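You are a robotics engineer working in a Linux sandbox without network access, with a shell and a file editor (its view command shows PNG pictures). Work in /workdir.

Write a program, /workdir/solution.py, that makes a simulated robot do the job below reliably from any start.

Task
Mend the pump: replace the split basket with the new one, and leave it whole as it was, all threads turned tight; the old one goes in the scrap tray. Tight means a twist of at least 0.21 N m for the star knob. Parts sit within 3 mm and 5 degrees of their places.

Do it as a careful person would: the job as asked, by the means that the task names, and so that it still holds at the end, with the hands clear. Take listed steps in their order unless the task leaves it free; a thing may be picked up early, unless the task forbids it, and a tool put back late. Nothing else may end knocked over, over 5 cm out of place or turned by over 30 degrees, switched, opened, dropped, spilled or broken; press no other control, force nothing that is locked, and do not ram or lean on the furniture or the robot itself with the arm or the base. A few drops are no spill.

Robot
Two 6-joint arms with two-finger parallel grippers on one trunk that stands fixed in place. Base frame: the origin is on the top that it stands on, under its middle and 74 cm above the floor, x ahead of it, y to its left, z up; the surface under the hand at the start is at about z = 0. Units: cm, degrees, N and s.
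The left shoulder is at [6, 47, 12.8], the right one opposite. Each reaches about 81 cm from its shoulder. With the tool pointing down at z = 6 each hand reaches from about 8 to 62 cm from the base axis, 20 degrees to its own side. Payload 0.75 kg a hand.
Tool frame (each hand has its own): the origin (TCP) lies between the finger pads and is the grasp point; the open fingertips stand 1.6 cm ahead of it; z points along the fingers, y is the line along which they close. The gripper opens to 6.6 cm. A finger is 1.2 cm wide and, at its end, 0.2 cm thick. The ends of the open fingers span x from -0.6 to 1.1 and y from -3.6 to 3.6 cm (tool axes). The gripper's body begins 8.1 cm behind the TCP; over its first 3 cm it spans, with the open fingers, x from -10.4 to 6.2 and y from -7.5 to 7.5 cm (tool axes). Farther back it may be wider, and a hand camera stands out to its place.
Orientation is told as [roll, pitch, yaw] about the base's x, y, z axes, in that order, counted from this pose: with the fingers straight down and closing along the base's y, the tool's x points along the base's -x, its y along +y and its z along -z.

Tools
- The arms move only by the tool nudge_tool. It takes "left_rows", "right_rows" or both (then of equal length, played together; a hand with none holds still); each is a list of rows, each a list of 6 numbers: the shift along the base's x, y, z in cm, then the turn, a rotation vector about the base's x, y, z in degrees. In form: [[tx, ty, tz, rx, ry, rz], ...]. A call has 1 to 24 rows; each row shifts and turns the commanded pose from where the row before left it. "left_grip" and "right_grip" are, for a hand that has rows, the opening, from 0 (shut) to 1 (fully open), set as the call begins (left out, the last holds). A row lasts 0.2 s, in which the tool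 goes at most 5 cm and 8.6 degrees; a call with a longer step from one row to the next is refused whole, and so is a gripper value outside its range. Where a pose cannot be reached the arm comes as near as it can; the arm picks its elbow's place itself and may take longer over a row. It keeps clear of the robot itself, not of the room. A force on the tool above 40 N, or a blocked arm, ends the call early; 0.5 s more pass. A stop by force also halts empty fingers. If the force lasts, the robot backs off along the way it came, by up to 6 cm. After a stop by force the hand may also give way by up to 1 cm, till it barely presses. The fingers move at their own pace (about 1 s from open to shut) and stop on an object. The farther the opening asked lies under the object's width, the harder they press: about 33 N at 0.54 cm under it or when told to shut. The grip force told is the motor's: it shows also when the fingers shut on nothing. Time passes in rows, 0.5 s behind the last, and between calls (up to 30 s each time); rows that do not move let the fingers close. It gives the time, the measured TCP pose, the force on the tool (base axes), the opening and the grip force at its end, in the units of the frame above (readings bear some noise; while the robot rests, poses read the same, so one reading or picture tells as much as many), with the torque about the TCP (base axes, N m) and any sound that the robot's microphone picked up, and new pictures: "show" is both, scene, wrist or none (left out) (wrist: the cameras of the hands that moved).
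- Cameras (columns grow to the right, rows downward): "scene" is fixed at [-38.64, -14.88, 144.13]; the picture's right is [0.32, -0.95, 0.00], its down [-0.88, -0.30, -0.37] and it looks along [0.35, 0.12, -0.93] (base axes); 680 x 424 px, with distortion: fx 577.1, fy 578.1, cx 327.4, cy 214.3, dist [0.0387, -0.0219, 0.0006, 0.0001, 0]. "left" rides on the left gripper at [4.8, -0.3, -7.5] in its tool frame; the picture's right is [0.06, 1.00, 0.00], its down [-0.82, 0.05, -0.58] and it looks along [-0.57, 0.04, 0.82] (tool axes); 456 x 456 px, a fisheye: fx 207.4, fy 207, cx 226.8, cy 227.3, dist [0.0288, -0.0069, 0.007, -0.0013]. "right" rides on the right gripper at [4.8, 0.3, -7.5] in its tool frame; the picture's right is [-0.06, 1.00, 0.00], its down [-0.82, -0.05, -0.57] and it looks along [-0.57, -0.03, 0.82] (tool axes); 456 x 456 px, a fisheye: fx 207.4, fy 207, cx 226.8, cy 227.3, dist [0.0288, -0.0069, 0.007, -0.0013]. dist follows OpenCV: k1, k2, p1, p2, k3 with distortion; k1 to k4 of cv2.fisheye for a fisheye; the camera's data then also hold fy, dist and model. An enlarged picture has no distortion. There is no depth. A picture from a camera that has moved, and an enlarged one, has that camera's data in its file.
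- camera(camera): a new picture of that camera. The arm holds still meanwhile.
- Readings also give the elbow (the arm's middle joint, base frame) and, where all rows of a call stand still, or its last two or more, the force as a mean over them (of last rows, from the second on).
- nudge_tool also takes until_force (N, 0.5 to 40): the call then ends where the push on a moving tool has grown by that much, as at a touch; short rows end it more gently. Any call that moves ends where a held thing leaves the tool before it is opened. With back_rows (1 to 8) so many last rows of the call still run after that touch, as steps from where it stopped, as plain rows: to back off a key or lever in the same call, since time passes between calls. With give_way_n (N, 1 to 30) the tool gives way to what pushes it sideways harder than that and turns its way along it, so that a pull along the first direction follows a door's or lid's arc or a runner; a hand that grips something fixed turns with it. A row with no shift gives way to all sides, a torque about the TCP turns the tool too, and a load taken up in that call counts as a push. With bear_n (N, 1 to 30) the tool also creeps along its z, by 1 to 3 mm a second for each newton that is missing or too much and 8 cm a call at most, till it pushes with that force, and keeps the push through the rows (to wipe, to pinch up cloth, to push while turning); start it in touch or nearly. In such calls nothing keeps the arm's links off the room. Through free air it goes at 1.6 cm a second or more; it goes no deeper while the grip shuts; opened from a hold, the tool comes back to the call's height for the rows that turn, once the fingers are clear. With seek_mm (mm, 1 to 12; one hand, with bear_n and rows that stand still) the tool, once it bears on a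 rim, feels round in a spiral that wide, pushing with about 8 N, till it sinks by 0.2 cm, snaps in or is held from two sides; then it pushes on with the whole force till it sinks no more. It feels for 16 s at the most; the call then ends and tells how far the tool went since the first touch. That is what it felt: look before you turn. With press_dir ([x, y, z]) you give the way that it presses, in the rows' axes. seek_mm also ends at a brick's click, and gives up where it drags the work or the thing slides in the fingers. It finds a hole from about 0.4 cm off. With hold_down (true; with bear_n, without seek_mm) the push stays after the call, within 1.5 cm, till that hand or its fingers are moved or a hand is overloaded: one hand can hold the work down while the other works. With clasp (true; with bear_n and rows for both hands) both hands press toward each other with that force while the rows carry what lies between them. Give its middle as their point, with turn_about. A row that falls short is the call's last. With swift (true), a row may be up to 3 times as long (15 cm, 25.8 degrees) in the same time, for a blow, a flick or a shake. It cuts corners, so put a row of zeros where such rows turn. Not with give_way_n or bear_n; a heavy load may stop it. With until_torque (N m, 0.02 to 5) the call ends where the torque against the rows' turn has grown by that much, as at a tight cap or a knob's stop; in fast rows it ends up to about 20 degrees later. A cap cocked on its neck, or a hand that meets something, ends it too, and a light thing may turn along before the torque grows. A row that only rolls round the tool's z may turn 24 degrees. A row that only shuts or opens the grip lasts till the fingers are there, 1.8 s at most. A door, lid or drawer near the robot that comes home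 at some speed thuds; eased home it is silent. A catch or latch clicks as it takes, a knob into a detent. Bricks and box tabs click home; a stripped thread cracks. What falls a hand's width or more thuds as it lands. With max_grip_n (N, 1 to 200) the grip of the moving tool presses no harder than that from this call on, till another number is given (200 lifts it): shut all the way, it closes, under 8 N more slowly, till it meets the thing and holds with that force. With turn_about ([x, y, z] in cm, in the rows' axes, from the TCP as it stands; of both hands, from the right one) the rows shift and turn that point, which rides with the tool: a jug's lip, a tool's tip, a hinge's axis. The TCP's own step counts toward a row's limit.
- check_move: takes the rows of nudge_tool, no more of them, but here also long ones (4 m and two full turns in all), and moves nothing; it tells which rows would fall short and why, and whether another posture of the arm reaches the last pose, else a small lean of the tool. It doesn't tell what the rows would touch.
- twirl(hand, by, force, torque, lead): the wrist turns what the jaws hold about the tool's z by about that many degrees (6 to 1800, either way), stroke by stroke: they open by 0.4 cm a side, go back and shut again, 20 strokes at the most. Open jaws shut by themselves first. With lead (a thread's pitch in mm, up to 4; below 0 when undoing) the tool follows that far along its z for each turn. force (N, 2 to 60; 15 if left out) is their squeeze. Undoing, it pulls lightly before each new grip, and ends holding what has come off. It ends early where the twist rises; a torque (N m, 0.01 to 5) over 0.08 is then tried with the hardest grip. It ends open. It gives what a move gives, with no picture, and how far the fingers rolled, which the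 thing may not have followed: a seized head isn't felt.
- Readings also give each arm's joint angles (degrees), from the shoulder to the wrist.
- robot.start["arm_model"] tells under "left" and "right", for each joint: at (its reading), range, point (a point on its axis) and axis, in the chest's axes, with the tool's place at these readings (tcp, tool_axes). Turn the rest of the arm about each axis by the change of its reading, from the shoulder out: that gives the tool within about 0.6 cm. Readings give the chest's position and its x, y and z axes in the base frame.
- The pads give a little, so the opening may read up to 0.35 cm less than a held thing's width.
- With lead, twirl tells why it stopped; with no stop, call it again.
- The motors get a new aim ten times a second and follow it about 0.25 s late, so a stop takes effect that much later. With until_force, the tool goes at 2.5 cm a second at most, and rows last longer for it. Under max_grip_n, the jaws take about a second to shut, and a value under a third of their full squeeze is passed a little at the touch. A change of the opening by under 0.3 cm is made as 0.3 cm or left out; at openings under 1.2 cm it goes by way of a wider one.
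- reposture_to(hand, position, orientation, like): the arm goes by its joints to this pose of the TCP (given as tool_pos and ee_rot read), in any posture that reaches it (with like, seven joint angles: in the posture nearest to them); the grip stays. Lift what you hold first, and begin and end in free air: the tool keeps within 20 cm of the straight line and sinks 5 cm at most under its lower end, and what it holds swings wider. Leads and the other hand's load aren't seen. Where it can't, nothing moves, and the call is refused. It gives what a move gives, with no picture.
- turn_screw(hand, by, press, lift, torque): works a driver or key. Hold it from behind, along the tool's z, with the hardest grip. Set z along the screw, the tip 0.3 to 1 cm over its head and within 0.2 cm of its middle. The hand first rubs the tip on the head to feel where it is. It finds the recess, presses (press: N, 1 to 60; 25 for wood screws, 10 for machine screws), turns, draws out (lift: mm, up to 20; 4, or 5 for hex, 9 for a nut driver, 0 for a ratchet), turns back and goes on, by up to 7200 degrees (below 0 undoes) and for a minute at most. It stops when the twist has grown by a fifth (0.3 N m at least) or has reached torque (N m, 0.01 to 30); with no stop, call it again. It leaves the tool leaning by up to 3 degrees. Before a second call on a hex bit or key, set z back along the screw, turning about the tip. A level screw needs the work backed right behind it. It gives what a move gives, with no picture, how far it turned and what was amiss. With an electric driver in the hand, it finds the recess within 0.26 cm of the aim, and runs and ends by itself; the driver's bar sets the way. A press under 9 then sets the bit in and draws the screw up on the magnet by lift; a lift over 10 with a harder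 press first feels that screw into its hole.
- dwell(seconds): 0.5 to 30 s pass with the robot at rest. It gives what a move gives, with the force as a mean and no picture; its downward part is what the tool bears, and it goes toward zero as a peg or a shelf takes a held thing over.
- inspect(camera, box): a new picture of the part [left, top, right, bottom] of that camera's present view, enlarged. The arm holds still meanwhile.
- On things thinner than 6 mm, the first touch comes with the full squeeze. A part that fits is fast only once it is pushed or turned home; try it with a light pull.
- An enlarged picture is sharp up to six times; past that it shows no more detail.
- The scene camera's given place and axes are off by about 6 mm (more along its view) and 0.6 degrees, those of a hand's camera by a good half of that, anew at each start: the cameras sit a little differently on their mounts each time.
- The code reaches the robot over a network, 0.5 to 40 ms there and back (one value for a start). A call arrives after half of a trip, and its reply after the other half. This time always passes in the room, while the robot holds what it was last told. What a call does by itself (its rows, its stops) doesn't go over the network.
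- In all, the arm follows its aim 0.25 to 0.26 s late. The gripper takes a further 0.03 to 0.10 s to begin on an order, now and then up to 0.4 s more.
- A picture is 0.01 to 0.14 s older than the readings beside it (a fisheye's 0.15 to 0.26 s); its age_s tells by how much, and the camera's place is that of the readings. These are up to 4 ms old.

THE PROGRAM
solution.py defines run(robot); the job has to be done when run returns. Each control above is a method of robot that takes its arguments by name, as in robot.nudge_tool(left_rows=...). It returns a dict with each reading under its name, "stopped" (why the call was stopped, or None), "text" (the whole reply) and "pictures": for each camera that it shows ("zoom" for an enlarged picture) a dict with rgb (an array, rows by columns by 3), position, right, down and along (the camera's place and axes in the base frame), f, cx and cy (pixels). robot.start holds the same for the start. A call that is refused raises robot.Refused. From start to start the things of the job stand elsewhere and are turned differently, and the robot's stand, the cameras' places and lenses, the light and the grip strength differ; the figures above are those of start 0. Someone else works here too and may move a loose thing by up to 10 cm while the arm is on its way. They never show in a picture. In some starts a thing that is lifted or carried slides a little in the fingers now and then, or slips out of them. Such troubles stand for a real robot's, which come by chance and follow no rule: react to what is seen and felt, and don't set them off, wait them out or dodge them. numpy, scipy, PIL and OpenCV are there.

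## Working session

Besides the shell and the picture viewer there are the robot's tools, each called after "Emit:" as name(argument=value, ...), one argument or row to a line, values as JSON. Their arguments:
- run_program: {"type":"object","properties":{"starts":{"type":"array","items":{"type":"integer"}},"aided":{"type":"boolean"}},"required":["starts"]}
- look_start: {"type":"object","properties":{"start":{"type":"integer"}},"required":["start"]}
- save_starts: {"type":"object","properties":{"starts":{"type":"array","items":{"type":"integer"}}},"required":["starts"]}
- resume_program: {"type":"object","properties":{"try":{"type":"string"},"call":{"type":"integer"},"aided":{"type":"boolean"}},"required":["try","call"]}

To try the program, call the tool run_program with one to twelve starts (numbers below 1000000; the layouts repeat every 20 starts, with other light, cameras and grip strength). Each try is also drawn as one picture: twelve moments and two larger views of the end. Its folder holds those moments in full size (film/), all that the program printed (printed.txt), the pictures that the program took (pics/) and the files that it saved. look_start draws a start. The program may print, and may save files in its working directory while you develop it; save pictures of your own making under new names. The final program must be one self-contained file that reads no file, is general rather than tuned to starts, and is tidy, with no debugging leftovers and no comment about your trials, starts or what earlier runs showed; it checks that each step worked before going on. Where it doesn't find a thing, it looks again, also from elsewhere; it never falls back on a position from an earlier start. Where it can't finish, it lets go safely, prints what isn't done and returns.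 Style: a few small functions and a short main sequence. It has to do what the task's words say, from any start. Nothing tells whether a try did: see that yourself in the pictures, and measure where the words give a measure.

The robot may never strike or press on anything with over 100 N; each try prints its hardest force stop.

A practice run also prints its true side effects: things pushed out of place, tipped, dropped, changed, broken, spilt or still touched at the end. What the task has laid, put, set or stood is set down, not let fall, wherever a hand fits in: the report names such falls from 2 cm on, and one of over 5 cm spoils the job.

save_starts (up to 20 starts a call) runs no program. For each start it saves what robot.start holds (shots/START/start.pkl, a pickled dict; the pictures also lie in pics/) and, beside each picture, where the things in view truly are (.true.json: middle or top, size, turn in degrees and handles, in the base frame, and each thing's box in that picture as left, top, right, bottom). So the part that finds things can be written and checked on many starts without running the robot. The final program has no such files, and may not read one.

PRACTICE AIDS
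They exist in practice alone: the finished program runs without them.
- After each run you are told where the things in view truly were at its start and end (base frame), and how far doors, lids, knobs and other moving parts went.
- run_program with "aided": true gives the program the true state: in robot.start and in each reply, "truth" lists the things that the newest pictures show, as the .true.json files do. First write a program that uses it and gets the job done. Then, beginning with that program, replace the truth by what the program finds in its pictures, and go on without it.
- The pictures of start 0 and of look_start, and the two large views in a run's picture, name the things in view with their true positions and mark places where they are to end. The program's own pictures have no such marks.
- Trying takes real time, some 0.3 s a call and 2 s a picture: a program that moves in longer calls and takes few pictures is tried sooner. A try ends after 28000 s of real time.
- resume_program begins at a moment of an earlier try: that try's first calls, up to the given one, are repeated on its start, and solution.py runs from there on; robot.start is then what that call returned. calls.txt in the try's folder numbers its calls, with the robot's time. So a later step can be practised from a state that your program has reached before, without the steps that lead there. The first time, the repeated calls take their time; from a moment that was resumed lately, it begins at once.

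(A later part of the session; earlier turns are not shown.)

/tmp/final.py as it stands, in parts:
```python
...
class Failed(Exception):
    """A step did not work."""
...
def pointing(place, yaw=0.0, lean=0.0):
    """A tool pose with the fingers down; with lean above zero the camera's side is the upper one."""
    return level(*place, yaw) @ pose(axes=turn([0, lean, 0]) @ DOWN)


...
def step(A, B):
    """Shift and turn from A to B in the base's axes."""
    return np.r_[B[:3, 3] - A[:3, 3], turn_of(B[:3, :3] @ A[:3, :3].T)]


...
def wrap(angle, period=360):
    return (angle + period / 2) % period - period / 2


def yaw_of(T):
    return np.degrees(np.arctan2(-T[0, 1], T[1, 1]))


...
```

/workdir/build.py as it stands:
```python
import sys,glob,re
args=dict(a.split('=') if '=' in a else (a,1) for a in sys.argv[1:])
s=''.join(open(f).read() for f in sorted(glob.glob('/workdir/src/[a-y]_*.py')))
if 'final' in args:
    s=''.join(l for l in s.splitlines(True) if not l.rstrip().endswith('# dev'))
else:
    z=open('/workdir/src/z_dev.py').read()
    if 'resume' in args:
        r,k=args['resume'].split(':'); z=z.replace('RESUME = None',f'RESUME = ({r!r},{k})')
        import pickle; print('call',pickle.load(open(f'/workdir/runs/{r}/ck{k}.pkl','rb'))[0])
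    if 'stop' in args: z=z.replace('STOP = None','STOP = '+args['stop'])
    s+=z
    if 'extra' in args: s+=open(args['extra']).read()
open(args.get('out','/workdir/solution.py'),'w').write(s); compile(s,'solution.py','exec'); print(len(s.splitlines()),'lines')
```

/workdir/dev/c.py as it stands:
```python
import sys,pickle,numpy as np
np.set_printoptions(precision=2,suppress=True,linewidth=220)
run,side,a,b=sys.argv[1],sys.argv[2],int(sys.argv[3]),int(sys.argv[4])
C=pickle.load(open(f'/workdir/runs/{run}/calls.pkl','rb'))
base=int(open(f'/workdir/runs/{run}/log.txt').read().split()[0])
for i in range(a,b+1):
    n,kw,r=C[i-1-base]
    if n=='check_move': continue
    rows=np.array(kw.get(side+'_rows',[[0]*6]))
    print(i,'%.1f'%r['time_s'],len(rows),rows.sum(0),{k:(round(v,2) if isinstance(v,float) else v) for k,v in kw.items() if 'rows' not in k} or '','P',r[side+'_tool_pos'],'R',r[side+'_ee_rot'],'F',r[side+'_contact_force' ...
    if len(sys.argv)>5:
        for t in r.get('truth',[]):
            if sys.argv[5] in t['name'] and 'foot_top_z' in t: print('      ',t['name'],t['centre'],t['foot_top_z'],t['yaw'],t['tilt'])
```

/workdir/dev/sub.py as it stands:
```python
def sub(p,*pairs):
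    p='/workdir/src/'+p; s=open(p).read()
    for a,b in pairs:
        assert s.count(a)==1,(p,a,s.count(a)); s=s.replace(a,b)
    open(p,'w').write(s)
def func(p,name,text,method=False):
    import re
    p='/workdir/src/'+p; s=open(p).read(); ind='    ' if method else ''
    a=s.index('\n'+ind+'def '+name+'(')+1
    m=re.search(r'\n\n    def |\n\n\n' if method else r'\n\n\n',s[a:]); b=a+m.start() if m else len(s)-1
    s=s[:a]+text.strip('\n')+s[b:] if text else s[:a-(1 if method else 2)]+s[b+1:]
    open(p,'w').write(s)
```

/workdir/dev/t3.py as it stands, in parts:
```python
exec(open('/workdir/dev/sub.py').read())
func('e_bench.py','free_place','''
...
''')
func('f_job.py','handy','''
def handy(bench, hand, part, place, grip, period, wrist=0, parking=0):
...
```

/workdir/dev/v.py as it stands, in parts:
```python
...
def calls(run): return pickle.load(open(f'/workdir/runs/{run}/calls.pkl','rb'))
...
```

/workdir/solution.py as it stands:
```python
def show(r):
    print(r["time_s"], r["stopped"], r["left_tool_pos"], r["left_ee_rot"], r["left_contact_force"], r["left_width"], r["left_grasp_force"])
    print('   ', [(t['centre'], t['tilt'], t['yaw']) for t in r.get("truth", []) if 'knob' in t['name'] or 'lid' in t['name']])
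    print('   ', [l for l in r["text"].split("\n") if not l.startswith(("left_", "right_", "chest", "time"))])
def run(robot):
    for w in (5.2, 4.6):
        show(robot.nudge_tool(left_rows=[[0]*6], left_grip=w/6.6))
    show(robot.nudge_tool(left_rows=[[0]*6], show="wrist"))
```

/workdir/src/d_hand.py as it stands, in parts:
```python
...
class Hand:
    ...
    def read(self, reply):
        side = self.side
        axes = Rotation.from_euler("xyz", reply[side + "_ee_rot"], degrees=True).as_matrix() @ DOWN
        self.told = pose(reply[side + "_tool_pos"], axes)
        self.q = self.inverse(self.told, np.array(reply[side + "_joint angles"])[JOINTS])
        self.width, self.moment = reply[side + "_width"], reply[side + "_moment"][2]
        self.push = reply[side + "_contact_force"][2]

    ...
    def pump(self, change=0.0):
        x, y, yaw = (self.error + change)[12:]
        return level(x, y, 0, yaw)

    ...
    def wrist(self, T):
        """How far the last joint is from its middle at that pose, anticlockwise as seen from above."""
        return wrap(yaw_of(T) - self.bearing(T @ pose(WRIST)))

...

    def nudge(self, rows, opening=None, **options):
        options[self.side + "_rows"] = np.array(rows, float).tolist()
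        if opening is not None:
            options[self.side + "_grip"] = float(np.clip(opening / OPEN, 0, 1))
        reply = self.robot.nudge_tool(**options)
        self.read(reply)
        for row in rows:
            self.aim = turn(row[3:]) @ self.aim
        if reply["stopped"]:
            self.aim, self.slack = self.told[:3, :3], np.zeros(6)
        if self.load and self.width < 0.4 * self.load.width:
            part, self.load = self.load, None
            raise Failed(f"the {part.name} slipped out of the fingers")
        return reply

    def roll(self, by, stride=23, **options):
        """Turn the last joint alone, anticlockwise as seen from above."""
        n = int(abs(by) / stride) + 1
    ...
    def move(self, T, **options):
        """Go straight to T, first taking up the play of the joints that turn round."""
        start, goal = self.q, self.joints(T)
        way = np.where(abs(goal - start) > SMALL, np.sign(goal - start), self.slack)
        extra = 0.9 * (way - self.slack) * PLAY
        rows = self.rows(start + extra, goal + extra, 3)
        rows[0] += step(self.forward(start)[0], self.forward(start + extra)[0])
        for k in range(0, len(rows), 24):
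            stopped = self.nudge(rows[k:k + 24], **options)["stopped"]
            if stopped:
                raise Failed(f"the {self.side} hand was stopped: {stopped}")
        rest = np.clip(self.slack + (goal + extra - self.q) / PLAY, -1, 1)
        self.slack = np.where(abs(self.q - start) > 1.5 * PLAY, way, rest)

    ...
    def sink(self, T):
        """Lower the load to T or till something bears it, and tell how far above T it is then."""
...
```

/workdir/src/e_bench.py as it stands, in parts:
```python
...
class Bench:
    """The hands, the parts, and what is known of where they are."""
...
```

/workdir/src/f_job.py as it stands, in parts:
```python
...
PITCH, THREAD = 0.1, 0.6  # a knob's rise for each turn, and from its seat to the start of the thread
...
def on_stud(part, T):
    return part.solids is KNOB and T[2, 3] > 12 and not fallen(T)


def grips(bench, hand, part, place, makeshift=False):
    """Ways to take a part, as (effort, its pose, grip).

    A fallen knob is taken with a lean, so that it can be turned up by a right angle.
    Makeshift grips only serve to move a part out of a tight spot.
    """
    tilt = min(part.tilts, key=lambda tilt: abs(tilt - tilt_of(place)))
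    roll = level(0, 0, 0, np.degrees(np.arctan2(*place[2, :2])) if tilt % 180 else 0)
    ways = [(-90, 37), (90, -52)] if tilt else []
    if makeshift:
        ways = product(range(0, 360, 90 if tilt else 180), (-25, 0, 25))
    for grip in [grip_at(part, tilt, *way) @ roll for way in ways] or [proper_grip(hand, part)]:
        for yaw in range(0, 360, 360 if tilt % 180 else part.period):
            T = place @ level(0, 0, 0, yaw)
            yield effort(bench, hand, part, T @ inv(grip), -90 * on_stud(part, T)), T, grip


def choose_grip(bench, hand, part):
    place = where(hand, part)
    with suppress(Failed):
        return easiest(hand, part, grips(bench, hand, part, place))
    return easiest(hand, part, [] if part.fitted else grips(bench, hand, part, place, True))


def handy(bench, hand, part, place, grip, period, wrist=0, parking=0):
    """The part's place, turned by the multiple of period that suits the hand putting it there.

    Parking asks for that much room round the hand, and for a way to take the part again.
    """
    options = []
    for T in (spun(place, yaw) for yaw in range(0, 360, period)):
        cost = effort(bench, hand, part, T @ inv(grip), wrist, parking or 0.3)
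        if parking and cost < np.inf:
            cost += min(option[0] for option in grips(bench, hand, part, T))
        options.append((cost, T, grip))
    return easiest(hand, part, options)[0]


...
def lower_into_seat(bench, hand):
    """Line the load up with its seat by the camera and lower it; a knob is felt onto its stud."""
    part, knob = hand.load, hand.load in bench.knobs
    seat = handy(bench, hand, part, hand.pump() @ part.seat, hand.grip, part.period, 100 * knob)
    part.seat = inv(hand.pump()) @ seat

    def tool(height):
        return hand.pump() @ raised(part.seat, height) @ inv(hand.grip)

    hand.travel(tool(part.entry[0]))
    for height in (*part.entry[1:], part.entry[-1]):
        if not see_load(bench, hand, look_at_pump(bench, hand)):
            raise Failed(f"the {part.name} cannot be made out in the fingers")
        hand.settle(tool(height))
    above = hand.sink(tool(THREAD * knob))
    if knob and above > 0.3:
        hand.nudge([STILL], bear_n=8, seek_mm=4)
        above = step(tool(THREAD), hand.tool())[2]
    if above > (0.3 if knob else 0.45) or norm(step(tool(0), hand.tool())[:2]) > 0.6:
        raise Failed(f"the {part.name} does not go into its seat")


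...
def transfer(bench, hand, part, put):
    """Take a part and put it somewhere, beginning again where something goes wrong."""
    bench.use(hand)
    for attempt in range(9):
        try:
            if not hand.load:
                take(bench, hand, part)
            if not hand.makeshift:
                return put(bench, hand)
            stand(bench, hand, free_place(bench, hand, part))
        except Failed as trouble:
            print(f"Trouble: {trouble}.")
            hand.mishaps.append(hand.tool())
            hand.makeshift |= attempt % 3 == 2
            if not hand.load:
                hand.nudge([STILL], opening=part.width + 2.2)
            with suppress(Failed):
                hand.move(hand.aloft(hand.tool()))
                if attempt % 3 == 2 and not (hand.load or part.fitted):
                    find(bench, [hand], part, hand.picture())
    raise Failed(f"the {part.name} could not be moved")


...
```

```bash
cd /workdir; grep -n -B12 -A8 "68 N" runs/034_start102/log.txt | cut -c1-220; python3 - <<'E'
import pickle,glob,numpy as np
np.set_printoptions(precision=2,suppress=True,linewidth=200)
rows=[]
for d in sorted(glob.glob('runs/039_*')+glob.glob('runs/041_*')+glob.glob('runs/034_*')):
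    C=pickle.load(open(d+'/calls.pkl','rb'))
    prev=None
    for i,(n,kw,r) in enumerate(C):
        if n!='nudge_tool': continue
        s='left' if 'left_rows' in kw else 'right'
        if 'seek_mm' in kw: print(d,i,'seek',r[s+'_contact_force'],[l for l in r['text'].split('\n') if 'first touch' in l])
        if prev and kw.get(s+'_grip',0)>0 and prev[s+'_grasp_force']>15:
            e=np.array(r[s+'_tool_pos'])-prev[s+'_tool_pos']
            rows.append((prev[s+'_width'],prev[s+'_tool_pos'][2],kw[s+'_grip']*6.6,*e,*prev[s+'_contact_force'],*r[s+'_contact_force']))
        prev=r
R=np.array(rows)
for name,m in (('knob first release',(abs(R[:,2]-5.2)<.05)&(R[:,1]>12)),('knob regrip',(abs(R[:,2]-4.6)<.05)),('knob last',(abs(R[:,2]-5.0)<.05)),('knob table',(abs(R[:,2]-5.2)<.05)&(R[:,1]<12)),('lid pump',(abs(R[:,2]-3.7)<.05)&(R[:,1]>12)),('lid table',(abs(R[:,2]-3.7)<.05)&(R[:,1]<12)),('basket',(abs(R[:,2]-4.0)<.05))):
    X=R[m]; print(name,len(X),'dz pct',np.percentile(X[:,5],[0,5,50,95,100]),'dxy',np.percentile(np.hypot(X[:,3],X[:,4]),[50,95,100]),'Fz before',np.percentile(X[:,8],[0,5,50,95,100]),'after',np.percentile(X[:,11],[0,5,50,95,100]))
E
```

```text
325- 418 514.9     see_load -> True off [-0.02  0.   -0.01 -0.16  0.51 -0.37]
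326- 418 514.9   install left
327- 418 514.9     lower_into_seat left
328- 419 514.9       easiest -> (16.80 3.88 11.80 y-0 t0.0) (0.03 0.02 5.34 y-0 t0.5) tool (16.78 3.87 17.14 y-1 t0.5) q [76. 17. 78.  1. 87. 77.]
329- 422 520.7       see_pump -> True q0.91 pic46 tool (0.01 -0.07 21.72 y-0 t0.4)
330- 422 520.7       measure left lid -> (16.81 3.83 16.38 y-0 t0.4) 0.95 pic46 d [-0.01 -0.    0.   -0.03  0.04 -0.18]
331- 422 520.7       see_load -> True off [-0.01  0.   -0.01 -0.13  0.55 -0.19]
332- 423 521.7       settle ->  e [ 0.04  0.02 -0.16 -0.13  0.08  0.11]
333- 424 522.4       see_pump -> True q0.86 pic47 tool (0.01 0.00 19.32 y-0 t0.6)
334- 424 522.4       measure left lid -> (16.83 3.86 13.98 y-0 t0.3) 0.99 pic47 d [ 0.    0.    0.   -0.04 -0.1   0.02]
335- 424 522.4       see_load -> True off [-0.    0.01 -0.01 -0.08  0.45 -0.21]
336- 424 522.4       settle ->  e [ 0.01  0.01 -0.17 -0.3  -0.04  0.1 ]
337: 432 528.9       !! stopped stopped in row 1 (left hand): the force on the tool passed its limit at 68 N (the readings are from after the stop); the commanded pose is now the measured one
338: 432 528.9       FAILED sink the left hand was stopped: stopped in row 1 (left hand): the force on the tool passed its limit at 68 N (the readings are from after the stop); the commanded pose is now the measured one
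339: 432 528.9       FAILED lower_into_seat the left hand was stopped: stopped in row 1 (left hand): the force on the tool passed its limit at 68 N (the readings are from after the stop); the commanded pose is now the me
340: 432 528.9     FAILED install the left hand was stopped: stopped in row 1 (left hand): the force on the tool passed its limit at 68 N (the readings are from after the stop); the commanded pose is now the measured one
341- 433 530.1   install left
342- 433 530.1     lower_into_seat left
343- 434 530.1       easiest -> (16.81 3.87 11.80 y-0 t0.0) (0.04 0.02 5.34 y-0 t0.5) tool (16.80 3.86 17.14 y-0 t0.5) q [76. 17. 78.  1. 87. 77.]
344- 436 531.6       see_pump -> True q0.80 pic48 tool (0.10 -0.01 21.78 y-0 t0.4)
345- 436 531.6       measure left lid -> (16.46 3.97 16.58 y0 t2.1) 0.97 pic48 d [-0.41  0.04  0.14  0.33  1.59  0.21]
346- 436 531.6       see_load -> True off [ 0.26  0.01 -0.15 -0.42  2.04 -0.42]
347- 438 533.3       settle ->  e [-0.02  0.1   0.04 -0.13 -0.35  0.21]
348- 439 534.0       see_pump -> True q0.76 pic49 tool (0.28 0.09 19.39 y-0 t2.5)
runs/034_start102 676 seek [-0.2, -0.8, -0.9] ['the right tool went since the first touch: [0.04, -0.1, -0.58]']
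runs/034_start103 481 seek [0.4, 0.5, -0.7] ['the left tool went since the first touch: [-0.04, 0.07, -0.54]']
runs/034_start108 584 seek [-1.0, 2.6, 7.1] ['the right tool went since the first touch: [-0.02, -0.04, -0.24]']
runs/039_start119 565 seek [2.5, -1.4, 9.5] ['the right tool went since the first touch: [0.0, -0.02, -0.33]']
knob first release 50 dz pct [-0.62 -0.29 -0.08  0.01  0.03] dxy [0.05 0.16 0.61] Fz before [-0.9   0.31  5.1   9.86 10.3 ] after [-1.8  -1.31  1.8   3.4   3.9 ]
knob regrip 1283 dz pct [-0.51 -0.18  0.    0.41  0.64] dxy [0.1  0.3  0.79] Fz before [-21.1 -17.7   0.2   9.   12.7] after [-5.9 -4.8 -0.7  3.1  4.9]
knob last 55 dz pct [-0.03 -0.03  0.    0.02  0.04] dxy [0.05 0.14 0.17] Fz before [-5.7  -2.92 -0.2   3.26  4.3 ] after [-3.2  -2.26  0.    2.29  3.1 ]
knob table 63 dz pct [-0.07 -0.02  0.01  0.1   0.14] dxy [0.05 0.16 0.22] Fz before [-5.7  -4.89 -2.3   1.44  4.7 ] after [-4.4  -3.9  -1.7   0.59  0.9 ]
lid pump 26 dz pct [-0.46 -0.32 -0.02  0.03  0.03] dxy [0.07 0.18 0.22] Fz before [-2.8  -2.55  4.5  11.82 12.9 ] after [-2.5  -2.1   0.55  4.5   6.7 ]
lid table 28 dz pct [-0.01 -0.01  0.01  0.08  0.11] dxy [0.09 0.18 0.19] Fz before [-5.1  -4.66 -1.25  2.63  3.2 ] after [-5.2  -3.53 -1.9   0.59  1.2 ]
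basket 54 dz pct [-0.48 -0.3   0.    0.05  0.14] dxy [0.06 0.16 0.2 ] Fz before [-5.4  -3.87 -0.95 11.34 12.3 ] after [-4.1  -3.57 -0.9   2.93  3.5 ]
```

```bash
cd /workdir; python3 dev/c.py 034_start102 left 423 433 | cut -c1-220; echo; for r in 034_start102:right:668:680 034_start103:left:474:484 034_start108:right:577:588 039_start119:right:558:569; do IFS=: read a b c d <<<"$r"; echo $a; python3 dev/c.py $a $b $c $d | cut -c1-200; done; grep -h "sink ->" runs/039_*/log.txt runs/041*/log.txt | awk '$5<0.6 {print $5}' | sort -n | tr '\n' ' '
```

```text
423 521.7 1 [-0.32  0.01 -2.24 -0.34 -0.3  -0.46]  P [16.32, 4.61, 19.39] R [1.3, 1.0, 0.8] F [2.4, -12.0, 1.4] M [0.01, 0.02, 0.01] w 1.33 
424 522.4 1 [0. 0. 0. 0. 0. 0.] {'show': 'wrist'} P [16.32, 4.62, 19.37] R [1.2, 1.0, 0.8] F [2.4, -12.2, 1.3] M [0.08, 0.02, 0.06] w 1.33 
425 523.4 1 [ 0.01 -0.1  -1.09  1.18  0.26 -0.09]  P [16.32, 4.62, 19.18] R [1.2, 1.0, 0.8] F [0.8, -3.0, 2.8] M [0.12, -0.04, -0.01] w 1.33 
426 524.1 1 [-0.01 -0.01 -0.4   0.29  0.04 -0.08]  P [16.32, 4.62, 18.94] R [1.4, 1.0, 0.8] F [0.7, -0.6, 1.6] M [0.04, 0.06, -0.03] w 1.33 
427 524.9 1 [-0.01 -0.01 -0.4   0.09  0.03 -0.07]  P [16.34, 4.52, 18.59] R [1.5, 1.0, 0.8] F [0.8, 0.2, 1.8] M [0.1, 0.1, -0.07] w 1.33 
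428 525.6 1 [-0.05  0.17  0.22 -0.8  -0.17 -0.06]  P [16.32, 4.66, 18.0] R [1.8, 1.1, 0.9] F [1.9, -8.2, 1.8] M [0.08, 0.09, 0.11] w 1.33 
429 526.4 1 [-0.01 -0.05 -0.4  -0.3  -0.07 -0.13]  P [16.31, 4.68, 17.7] R [1.7, 1.1, 0.8] F [3.0, -9.7, 1.4] M [0.09, 0.12, 0.09] w 1.33 
430 527.1 1 [ 0.01 -0.14 -1.16  0.76  0.17 -0.02]  P [16.26, 4.57, 17.24] R [1.4, 1.0, 0.8] F [2.5, -3.0, 4.9] M [0.21, 0.22, 0.07] w 1.33 
431 527.9 1 [ 0.33  0.11 -0.32  0.19  0.06  0.36]  P [16.27, 4.55, 17.21] R [1.3, 1.2, 0.7] F [-0.3, -2.6, 8.2] M [0.24, 0.01, 0.01] w 1.33 
432 528.9 1 [ 0.04  0.06 -0.21  0.2  -0.19  0.08]  P [16.64, 4.41, 17.17] R [0.8, 0.6, 1.2] F [-0.4, 8.5, -4.8] M [-0.06, 0.0, -0.06] w 1.33 STOP
433 530.1 3 [ 0.2  -0.14  7.17  0.96  1.01 -0.33]  P [16.66, 3.81, 24.56] R [1.0, 1.1, 0.8] F [-3.2, 10.1, -6.2] M [-0.05, -0.09, 0.11] w 1.33 

034_start102
668 866.3 1 [0. 0. 0. 0. 0. 0.] {'show': 'wrist'} P [17.11, -3.97, 18.36] R [4.9, 1.9, -176.9] F [-3.2, -9.2, -2.6] M [-0.12, -0.09, -0.05] w 2.82 
669 867.4 1 [ 0.06 -0.22 -0.31 -0.51  0.13  0.4 ]  P [17.3, -3.95, 18.25] R [4.7, 2.0, -176.2] F [-1.6, 1.8, 1.1] M [0.09, -0.07, -0.06] w 2.82 
670 868.1 1 [-0.4  -0.04  0.01 -0.36  0.09 -0.46]  P [17.28, -4.16, 17.97] R [5.3, 1.9, -176.8] F [1.7, 4.1, 2.3] M [0.05, -0.07, 0.13] w 2.82 
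671 868.9 1 [-0.09  0.15  0.33  0.36  0.07  0.77]  P [17.27, -4.25, 17.96] R [5.5, 1.8, -176.8] F [0.3, -2.1, -1.9] M [-0.06, -0.03, -0.05] w 2.82 
672 869.6 1 [-0.08  0.22  0.3   0.52 -0.04  0.29]  P [17.15, -4.01, 18.44] R [5.0, 1.7, -176.3] F [-0.4, -3.3, -1.7] M [-0.08, 0.1, -0.07] w 2.82 
673 870.4 1 [ 0.02 -0.31 -0.    0.38 -0.42 -0.68]  P [17.13, -3.98, 18.24] R [4.9, 1.9, -176.3] F [1.7, 8.1, 3.7] M [-0.13, 0.08, 0.05] w 2.82 
674 871.1 1 [ 0.33 -0.13 -0.4  -0.09  0.02 -0.55]  P [17.17, -4.05, 17.81] R [5.0, 2.0, -176.6] F [2.1, 11.0, 2.5] M [-0.12, 0.09, 0.01] w 2.82 
675 871.9 1 [ 0.02  0.07 -1.06 -0.83  0.38  0.47]  P [17.2, -4.05, 17.76] R [4.8, 2.0, -176.7] F [1.7, 5.7, 10.1] M [-0.16, 0.0, -0.08] w 2.82 
676 872.6 1 [ 0.05  0.19  0.52  0.53 -0.12 -0.03]  P [17.16, -4.06, 17.76] R [4.8, 1.9, -176.7] F [0.4, -2.3, 0.2] M [-0.12, 0.07, -0.05] w 2.82 
677 876.4 1 [0. 0. 0. 0. 0. 0.] {'bear_n': 8, 'seek_mm': 4} P [17.24, -4.18, 17.16] R [4.6, 2.1, -176.7] F [-0.2, -0.8, -0.9] M [-0.03, -0.08, -0.04] w 2.82 STOP
678 877.5 1 [0. 0. 0. 0. 0. 0.] {'right_grip': 0.79} P [17.24, -4.18, 17.15] R [4.6, 2.1, -176.7] F [0.8, 2.9, 1.8] M [-0.11, 0.0, 0.01] w 5.21 
679 878.3 1 [0. 0. 0. 0. 0. 0.] {'right_grip': 0.7} P [17.24, -4.18, 17.15] R [4.6, 2.1, -176.7] F [1.4, 2.2, 1.1] M [-0.07, -0.01, -0.06] w 4.62 
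680 879.0 1 [0. 0. 0. 0. 0. 0.]  P [17.24, -4.18, 17.15] R [4.6, 2.1, -176.7] F [0.5, 2.4, 1.3] M [-0.1, -0.03, -0.02] w 4.62 
034_start103
474 574.8 1 [-0.02 -0.2  -3.69  1.61 -0.17 -0.3 ]  P [26.42, 11.22, 18.72] R [0.2, -5.6, 59.7] F [1.2, 0.2, 2.2] M [0.02, 0.1, -0.13] w 2.82 
475 575.5 1 [ 0.07 -0.33  0.31 -0.06 -0.23 -0.23]  P [26.43, 11.06, 18.65] R [0.5, -6.1, 59.5] F [-3.8, 8.9, -3.0] M [-0.1, 0.03, 0.01] w 2.82 
476 576.2 1 [0. 0. 0. 0. 0. 0.] {'show': 'wrist'} P [26.45, 11.0, 18.65] R [0.5, -6.1, 59.5] F [-2.2, 7.4, -2.6] M [-0.11, 0.01, 0.01] w 2.82 
477 577.3 1 [-0.2   0.35  0.32 -0.33 -0.17 -0.07]  P [26.35, 11.17, 18.67] R [0.9, -6.4, 59.5] F [0.0, 0.7, -2.7] M [-0.09, -0.03, -0.01] w 2.82 
478 578.1 1 [ 0.04 -0.08 -0.41 -0.53 -0.22 -0.13]  P [26.48, 10.95, 18.48] R [0.3, -6.0, 59.4] F [3.8, -7.6, 2.6] M [0.11, 0.02, 0.04] w 2.82 
479 578.8 1 [-0.09  0.14 -0.4   0.12  0.09  0.02]  P [26.39, 11.02, 18.2] R [0.3, -6.0, 59.4] F [4.6, -7.8, 4.1] M [0.16, 0.02, -0.01] w 2.82 
480 579.6 1 [ 0.28  0.14 -1.11  1.    0.54  0.4 ]  P [26.36, 11.05, 18.18] R [-0.1, -5.8, 59.8] F [1.0, -2.3, 12.3] M [0.22, 0.16, -0.03] w 2.82 
481 580.4 1 [ 0.1  -0.19  0.52 -0.48 -0.25  0.02]  P [26.34, 11.05, 18.16] R [0.0, -5.8, 59.8] F [-2.7, 4.2, 2.6] M [0.01, -0.1, 0.01] w 2.82 
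482 583.7 1 [0. 0. 0. 0. 0. 0.] {'bear_n': 8, 'seek_mm': 4} P [26.31, 11.11, 17.6] R [0.1, -5.5, 59.8] F [0.4, 0.5, -0.7] M [0.11, 0.05, -0.03] w 2.82 STOP
483 584.8 1 [0. 0. 0. 0. 0. 0.] {'left_grip': 0.79} P [26.28, 11.15, 17.61] R [0.2, -5.6, 59.8] F [-1.8, 2.8, -1.2] M [-0.05, -0.06, 0.0] w 5.21 
484 585.7 1 [0. 0. 0. 0. 0. 0.] {'left_grip': 0.7} P [26.34, 11.08, 17.61] R [-0.1, -5.5, 59.8] F [1.0, -1.9, 1.6] M [0.06, 0.11, -0.07] w 4.62 
034_start108
577 718.8 1 [ 0.   -0.6  -2.06  4.23 -1.25  0.05]  P [21.35, -12.34, 21.65] R [0.8, 2.9, 178.5] F [3.9, 9.2, 3.2] M [-0.02, -0.06, -0.07] w 2.81 
578 719.5 1 [0. 0. 0. 0. 0. 0.] {'show': 'wrist'} P [21.33, -12.38, 21.61] R [0.7, 2.9, 178.5] F [2.6, 9.1, 3.2] M [-0.15, -0.05, -0.04] w 2.81 
579 720.9 2 [ 0.13  0.09 -3.97 -1.01  0.19  0.54]  P [21.37, -12.3, 18.34] R [0.4, 2.9, 178.9] F [0.1, 1.3, 3.0] M [-0.1, 0.01, -0.07] w 2.81 
580 721.6 1 [0. 0. 0. 0. 0. 0.] {'show': 'wrist'} P [21.36, -12.33, 18.2] R [0.5, 2.9, 178.9] F [0.3, 1.5, 3.7] M [-0.11, 0.03, -0.1] w 2.81 
581 722.8 1 [-0.01 -0.01 -0.41 -0.11  0.36  0.35]  P [21.36, -12.3, 17.82] R [0.5, 2.9, 179.2] F [-0.3, 0.6, 2.7] M [-0.09, 0.01, -0.09] w 2.81 
582 723.5 1 [ 0.   -0.05 -0.4  -0.16  0.25  0.15]  P [21.37, -12.31, 17.75] R [0.5, 2.6, 179.7] F [-1.4, -1.2, 7.0] M [-0.02, -0.04, -0.07] w 2.81 
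583 724.2 1 [-0.21  0.06 -0.4  -0.18 -0.17 -0.4 ]  P [21.37, -12.33, 17.74] R [0.4, 2.6, 179.3] F [0.6, 2.2, 14.9] M [-0.25, 0.25, 0.08] w 2.81 
584 724.9 1 [ 0.05  0.12  1.19  1.41 -0.59 -0.03]  P [21.25, -12.36, 17.22] R [1.0, 2.5, 179.4] F [1.3, 5.3, -1.7] M [-0.08, 0.1, 0.0] w 2.81 
585 742.2 1 [0. 0. 0. 0. 0. 0.] {'bear_n': 8, 'seek_mm': 4} P [21.2, -12.41, 16.99] R [-2.6, 3.8, 179.9] F [-1.0, 2.6, 7.1] M [0.42, -0.14, -0.01] w 2.81 
586 743.3 1 [0. 0. 0. 0. 0. 0.] {'right_grip': 0.79} P [21.31, -13.01, 16.37] R [-0.9, 3.2, 179.5] F [-0.4, 0.6, 3.1] M [0.11, -0.02, 0.08] w 5.22 
587 744.2 1 [0. 0. 0. 0. 0. 0.] {'right_grip': 0.7} P [21.31, -13.1, 16.3] R [-0.6, 3.1, 179.5] F [-1.1, 0.0, 1.8] M [0.07, -0.05, 0.06] w 4.62 
588 744.9 1 [0. 0. 0. 0. 0. 0.]  P [21.32, -13.1, 16.29] R [-0.5, 3.1, 179.5] F [-1.7, 0.0, 1.3] M [0.09, 0.0, 0.04] w 4.62 
039_start119
558 706.0 1 [ 0.13  0.18  0.11  0.56 -0.08 -0.14]  P [15.56, -2.64, 18.56] R [-0.4, -1.3, 178.5] F [0.2, -0.2, -3.5] M [-0.1, -0.09, 0.09] w 2.81 
559 706.7 1 [ 0.2  -0.08 -0.01 -0.16 -0.37 -0.12]  P [15.7, -2.62, 18.58] R [-0.5, -0.9, 178.5] F [1.1, 4.6, -0.9] M [-0.09, 0.06, 0.06] w 2.81 
560 707.4 1 [0. 0. 0. 0. 0. 0.] {'show': 'wrist'} P [15.71, -2.62, 18.59] R [-0.5, -0.8, 178.5] F [0.8, 4.3, -0.8] M [-0.08, 0.06, 0.08] w 2.81 
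561 708.6 1 [-0.    0.01 -0.71 -0.87  1.74  0.13]  P [15.71, -2.67, 18.62] R [-0.6, -1.8, 178.6] F [-1.6, -3.0, -1.0] M [-0.05, -0.06, -0.09] w 2.81 
562 709.4 1 [-0.02 -0.22 -0.73 -0.66  0.53 -0.11]  P [15.79, -2.8, 18.14] R [-0.5, -2.5, 178.2] F [-1.4, -1.2, 1.7] M [0.08, -0.09, -0.07] w 2.81 
563 710.1 1 [-0.36  0.17 -0.4  -0.08 -0.42  0.74]  P [15.83, -2.74, 17.93] R [-0.4, -2.4, 178.3] F [0.5, 1.8, 4.7] M [-0.12, 0.07, -0.04] w 2.81 
564 710.8 1 [-0.1   0.05 -0.4   0.05 -0.2   0.17]  P [15.79, -2.72, 17.88] R [-0.5, -2.3, 178.4] F [1.2, 4.6, 12.1] M [-0.29, 0.15, 0.04] w 2.81 
565 711.5 1 [ 0.05  0.19  0.53  0.53 -0.13  0.01]  P [15.77, -2.72, 17.87] R [-0.5, -2.2, 178.5] F [-2.3, -10.0, -0.8] M [0.02, -0.01, -0.07] w 2.81 
566 729.1 1 [0. 0. 0. 0. 0. 0.] {'bear_n': 8, 'seek_mm': 4} P [15.64, -2.74, 17.01] R [-1.1, -1.1, 178.7] F [2.5, -1.4, 9.5] M [-0.34, 0.01, -0.1] w 2.81 
567 730.4 1 [0. 0. 0. 0. 0. 0.] {'right_grip': 0.79} P [15.62, -2.74, 17.02] R [-1.1, -1.1, 178.7] F [0.1, -2.9, -1.4] M [0.11, 0.0, -0.05] w 5.21 
568 731.3 1 [0. 0. 0. 0. 0. 0.] {'right_grip': 0.7} P [15.61, -2.79, 17.02] R [-1.0, -1.2, 178.7] F [-1.3, -2.4, -0.6] M [0.14, 0.02, -0.01] w 4.62 
569 732.0 1 [ 0.14  0.06  1.36 -0.76 -0.52  0.16]  P [14.65, -2.89, 17.38] R [1.3, -1.6, -179.7] F [-1.4, -10.4, -3.7] M [0.06, -0.01, 0.07] w 4.62 
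-0.17 -0.15 -0.14 -0.13 -0.13 -0.10 -0.10 -0.10 -0.09 -0.07 -0.07 -0.07 -0.06 -0.06 -0.05 -0.04 -0.03 -0.03 -0.03 -0.03 -0.02 -0.02 -0.01 -0.01 -0.01 -0.01 -0.00 0.00 0.01 0.02 0.02 0.02 0.03 0.03 0.03 0.04 0.04 0.04 0.04 0.05 0.05 0.05 0.05 0.05 0.06 0.06 0.06 0.06 0.06 0.06 0.06 0.07 0.07 0.07 0.07 0.08 0.08 0.08 0.08 0.09 0.09 0.10 0.10 0.33 0.39 0.43 0.55 0.57 0.59 
```

```bash
cd /workdir; grep -A2 "sink -> 0.[2-5]" runs/039_*/log.txt runs/041*/log.txt | cut -c1-190; echo; grep -h "!! stopped" runs/0[34]*/log.txt | sed 's/.*stopped stopped//; s/row [0-9]*//; s/[0-9.]* N//; s/(left hand)\|(right hand)//' | cut -c1-110 | sort | uniq -c; python3 - <<'E'
import cv2,numpy as np,glob
fs=sorted(glob.glob('runs/004_start*/pics/*zoom.png'))
print(fs)
ims=[cv2.resize(cv2.imread(f),(510,318)) for f in fs[:9]]
while len(ims)%3: ims.append(ims[0]*0)
cv2.imwrite('pics/m.png',np.vstack([np.hstack(ims[i:i+3]) for i in range(0,len(ims),3)]))
E
```

```text
runs/039_start115/log.txt: 197 251.8     sink -> 0.59 e [ 0.04 -0.08  0.59 -0.07 -0.29  0.11] F [1.5, 0.4, -2.7]
runs/039_start115/log.txt- 198 252.9     let_go ->  
runs/039_start115/log.txt- 199 253.8     shift -> 4.76 
--
runs/039_start117/log.txt: 361 451.8     sink -> 0.55 e [-0.07 -0.03  0.57 -0.21 -0.17  0.02] F [1.2, -1.3, -1.5]
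runs/039_start117/log.txt- 362 452.9     let_go ->  
runs/039_start117/log.txt- 363 453.9     shift -> 4.80 
--
runs/039_start119/log.txt: 565 711.5       sink -> 0.33 e [ 0.04 -0.03  0.32  0.04 -0.01  0.02] F [-2.3, -10.0, -0.8]
runs/039_start119/log.txt- 567 730.4     let_go ->  
runs/039_start119/log.txt- 567 730.4     screw_on right right star knob
--
runs/041_start146/log.txt: 307 375.9     sink -> 0.39 e [ 0.04 -0.02  0.54  0.07  0.14 -0.27] F [-1.1, -0.2, -4.8]
runs/041_start146/log.txt- 307 375.9        TRUE star knob [-7.4, -31.2, 1.9] foot 0.1 yaw 30.0 tilt 0
runs/041_start146/log.txt- 308 377.3     let_go ->  
--
runs/041_start146/log.txt: 597 744.2     sink -> 0.43 e [-0.01  0.    0.48  0.04 -0.05  0.23] F [1.3, 3.2, -3.3]
runs/041_start146/log.txt- 597 744.2        TRUE star knob [3.7, -17.7, 1.4] foot -0.6 yaw 176.0 tilt 73
runs/041_start146/log.txt- 598 745.4     let_go ->  
--
runs/041_start146/log.txt: 623 798.7     sink -> 0.57 e [ 0.04  0.03  0.59 -0.09  0.14 -0.51] F [1.2, 1.9, -4.1]
runs/041_start146/log.txt- 623 798.7        TRUE star knob [5.1, -21.0, 1.9] foot 0.0 yaw 149.0 tilt 0
runs/041_start146/log.txt- 624 800.1     let_go ->  

      2  in  : it sank and bears again, or is held from two sides; the commanded pose is now the measured one
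      1  in  : the arm was blocked (hand on something outside); the commanded pose is now the measured one
     20  in  : the force on the tool passed its limit at  (the readings are from after the stop); the commanded pose i
     12  in  : the held thing left the tool; the commanded pose is now the measured one
     49  in  : the torque grew by the amount asked; the commanded pose is now the measured one
['runs/004_start12/pics/001_zoom.png', 'runs/004_start12/pics/002_zoom.png', 'runs/004_start12/pics/003_zoom.png', 'runs/004_start12/pics/004_zoom.png', 'runs/004_start12/pics/005_zoom.png', 'runs/004_start8/pics/001_zoom.png', 'runs/004_start8/pics/002_zoom.png', 'runs/004_start8/pics/003_zoom.png', 'runs/004_start8/pics/004_zoom.png', 'runs/004_start8/pics/005_zoom.png']
```

View /workdir/pics/m.png

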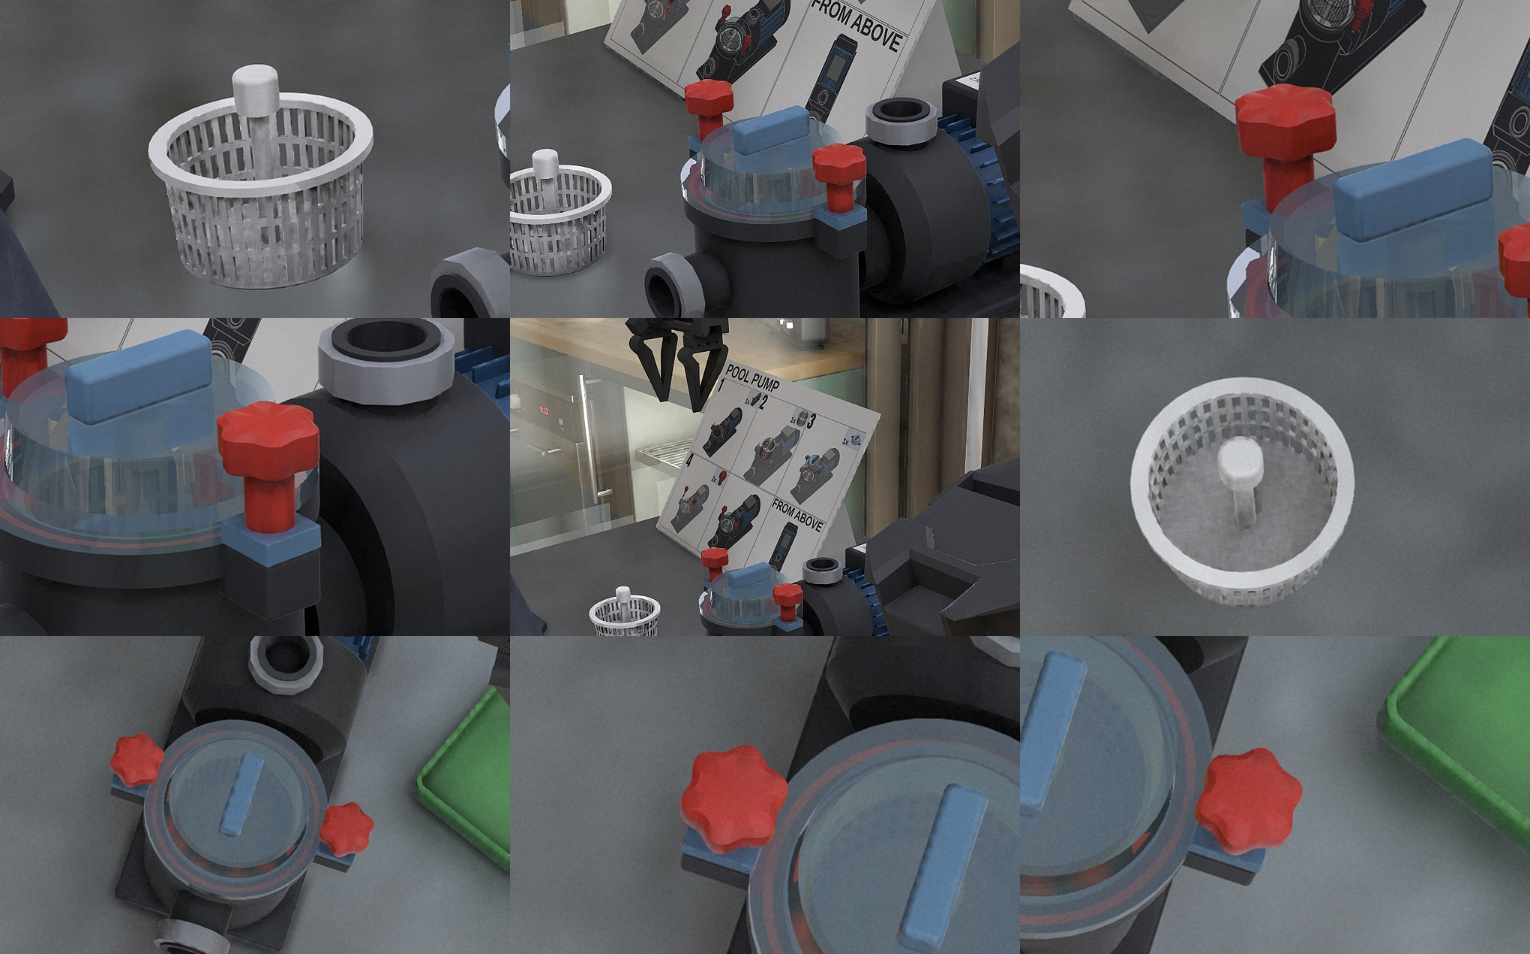

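```bash
cd /workdir; cp -r src src_bak_040; python3 - <<'E'
exec(open('dev/sub.py').read())
sub('d_hand.py',
('''    def nudge(self, rows, opening=None, **options):
        options[''','''    def nudge(self, rows, opening=None, **options):
        """Play the rows; no stop is expected but one on torque."""
        options['''),
('''slipped out of the fingers")
        return reply
''','''slipped out of the fingers")
        if reply["stopped"] and "until_torque" not in options:
            raise Failed(f"the {self.side} hand was {reply['stopped']}")
        return reply
'''),
('''            stopped = self.nudge(rows[k:k + 24], **options)["stopped"]
            if stopped:
                raise Failed(f"the {self.side} hand was stopped: {stopped}")
''','''            self.nudge(rows[k:k + 24], **options)
'''))
sub('f_job.py',
('''def grips(bench, hand, part, place, makeshift=False):
''','''def best_wrist(hand, part, T, way=1):
    """The wrist's angle for a part at T; on a stud it leaves room for half a turn that way.

    There the fingers are also to open beside the lid's dome rather than over it.
    """
    beside = hand.wrist(pointing(T[:3, 3], yaw_of(hand.pump()) + 90))
    return np.clip(wrap(beside - 90, 180), -35, 35) - 90 * way if on_stud(part, T) else 0


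def grips(bench, hand, part, place, makeshift=False):
'''),
('T @ inv(grip), -90 * on_stud(part, T)), T, grip','T @ inv(grip), best_wrist(hand, part, T)), T, grip'),
('def handy(bench, hand, part, place, grip, period, wrist=0, parking=0):','def handy(bench, hand, part, place, grip, period, parking=0):'),
('''    options = []
    for T in (spun''','''    options, wrist = [], best_wrist(hand, part, place, -1)
    for T in (spun'''),
('''    """Line the load up with its seat by the camera and lower it; a knob is felt onto its stud."""
    part, knob = hand.load, hand.load in bench.knobs
    seat = handy(bench, hand, part, hand.pump() @ part.seat, hand.grip, part.period, 100 * knob)
    part.seat = inv(hand.pump()) @ seat
''','''    """Line the load up with its seat by the camera and lower it, a knob as far as the start of the thread."""
    part = hand.load
    part.seat = inv(hand.pump()) @ handy(bench, hand, part, hand.pump() @ part.seat, hand.grip, part.period)
'''),
('''    above = hand.sink(tool(THREAD * knob))
    if knob and above > 0.3:
        hand.nudge([STILL], bear_n=8, seek_mm=4)
        above = step(tool(THREAD), hand.tool())[2]
    if above > (0.3 if knob else 0.45) or norm(step(tool(0), hand.tool())[:2]) > 0.6:
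''','''    above = hand.sink(tool(THREAD if part in bench.knobs else 0.2))
    if above > 0.2 or norm(step(tool(0), hand.tool())[:2]) > 0.6:
'''),
('''            if not hand.load:
                hand.nudge([STILL], opening=part.width + 2.2)
            with suppress(Failed):
                hand.move''','''            with suppress(Failed):
                if not hand.load:
                    hand.nudge([STILL], opening=part.width + 2.2)
                hand.move'''),
)
E
grep -n "handy(" src/*.py dev/x_*.py | cut -c1-170; python3 build.py; python3 - <<'E'
import importlib.util as u,pickle,sys,numpy as np
s=u.spec_from_file_location('s','/workdir/solution.py'); m=u.module_from_spec(s); sys.modules['s']=m; s.loader.exec_module(m)
class R:
    start=pickle.load(open('/workdir/shots/0/start.pkl','rb'))
    def check_move(s,**k): return {"every row is in reach":1}
b=m.Bench(R())
for x in (16,26):
  for y in (-6,9):
    for h,k in zip(b.hands,b.knobs):
        h.error[12:]=x,y,0
        T,g=m.choose_grip(b,h,k); a=T@np.linalg.inv(g)
        c=m.handy(b,h,k,h.pump()@k.seat,g,60)@np.linalg.inv(g)
        print(x,y,h.side,'take yaw %.0f wrist %.0f | fit yaw %.0f wrist %.0f'%(m.yaw_of(a),h.wrist(a),m.yaw_of(c),h.wrist(c)))
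E
```

```text
src/e_bench.py:258:                    return handy(bench, hand, part, level(*cell) @ T, grip, yaw_step, parking=margin)
src/f_job.py:86:def handy(bench, hand, part, place, grip, period, parking=0):
src/f_job.py:178:    T = handy(bench, hand, part, level(*tray.place[:2, 3], 0.4), hand.grip, ROUND)
src/f_job.py:188:    part.seat = inv(hand.pump()) @ handy(bench, hand, part, hand.pump() @ part.seat, hand.grip, part.period)
dev/x_drop2.py:19:        transfer(bench, hand, part, lambda bench, hand: stand(bench, hand, handy(bench, hand, part, D['home'], hand.grip, 30, parking=True)))
1288 lines
16 -6 left take yaw -120 wrist -42 | fit yaw 60 wrist 138
16 -6 right take yaw -60 wrist -134 | fit yaw 120 wrist 46
16 9 left take yaw -120 wrist -48 | fit yaw 60 wrist 132
16 9 right take yaw -60 wrist -139 | fit yaw 120 wrist 41
26 -6 left take yaw -120 wrist -53 | fit yaw 60 wrist 127
26 -6 right take yaw -60 wrist -120 | fit yaw 120 wrist 60
26 9 left take yaw -120 wrist -63 | fit yaw 60 wrist 117
26 9 right take yaw -60 wrist -128 | fit yaw 120 wrist 52
```

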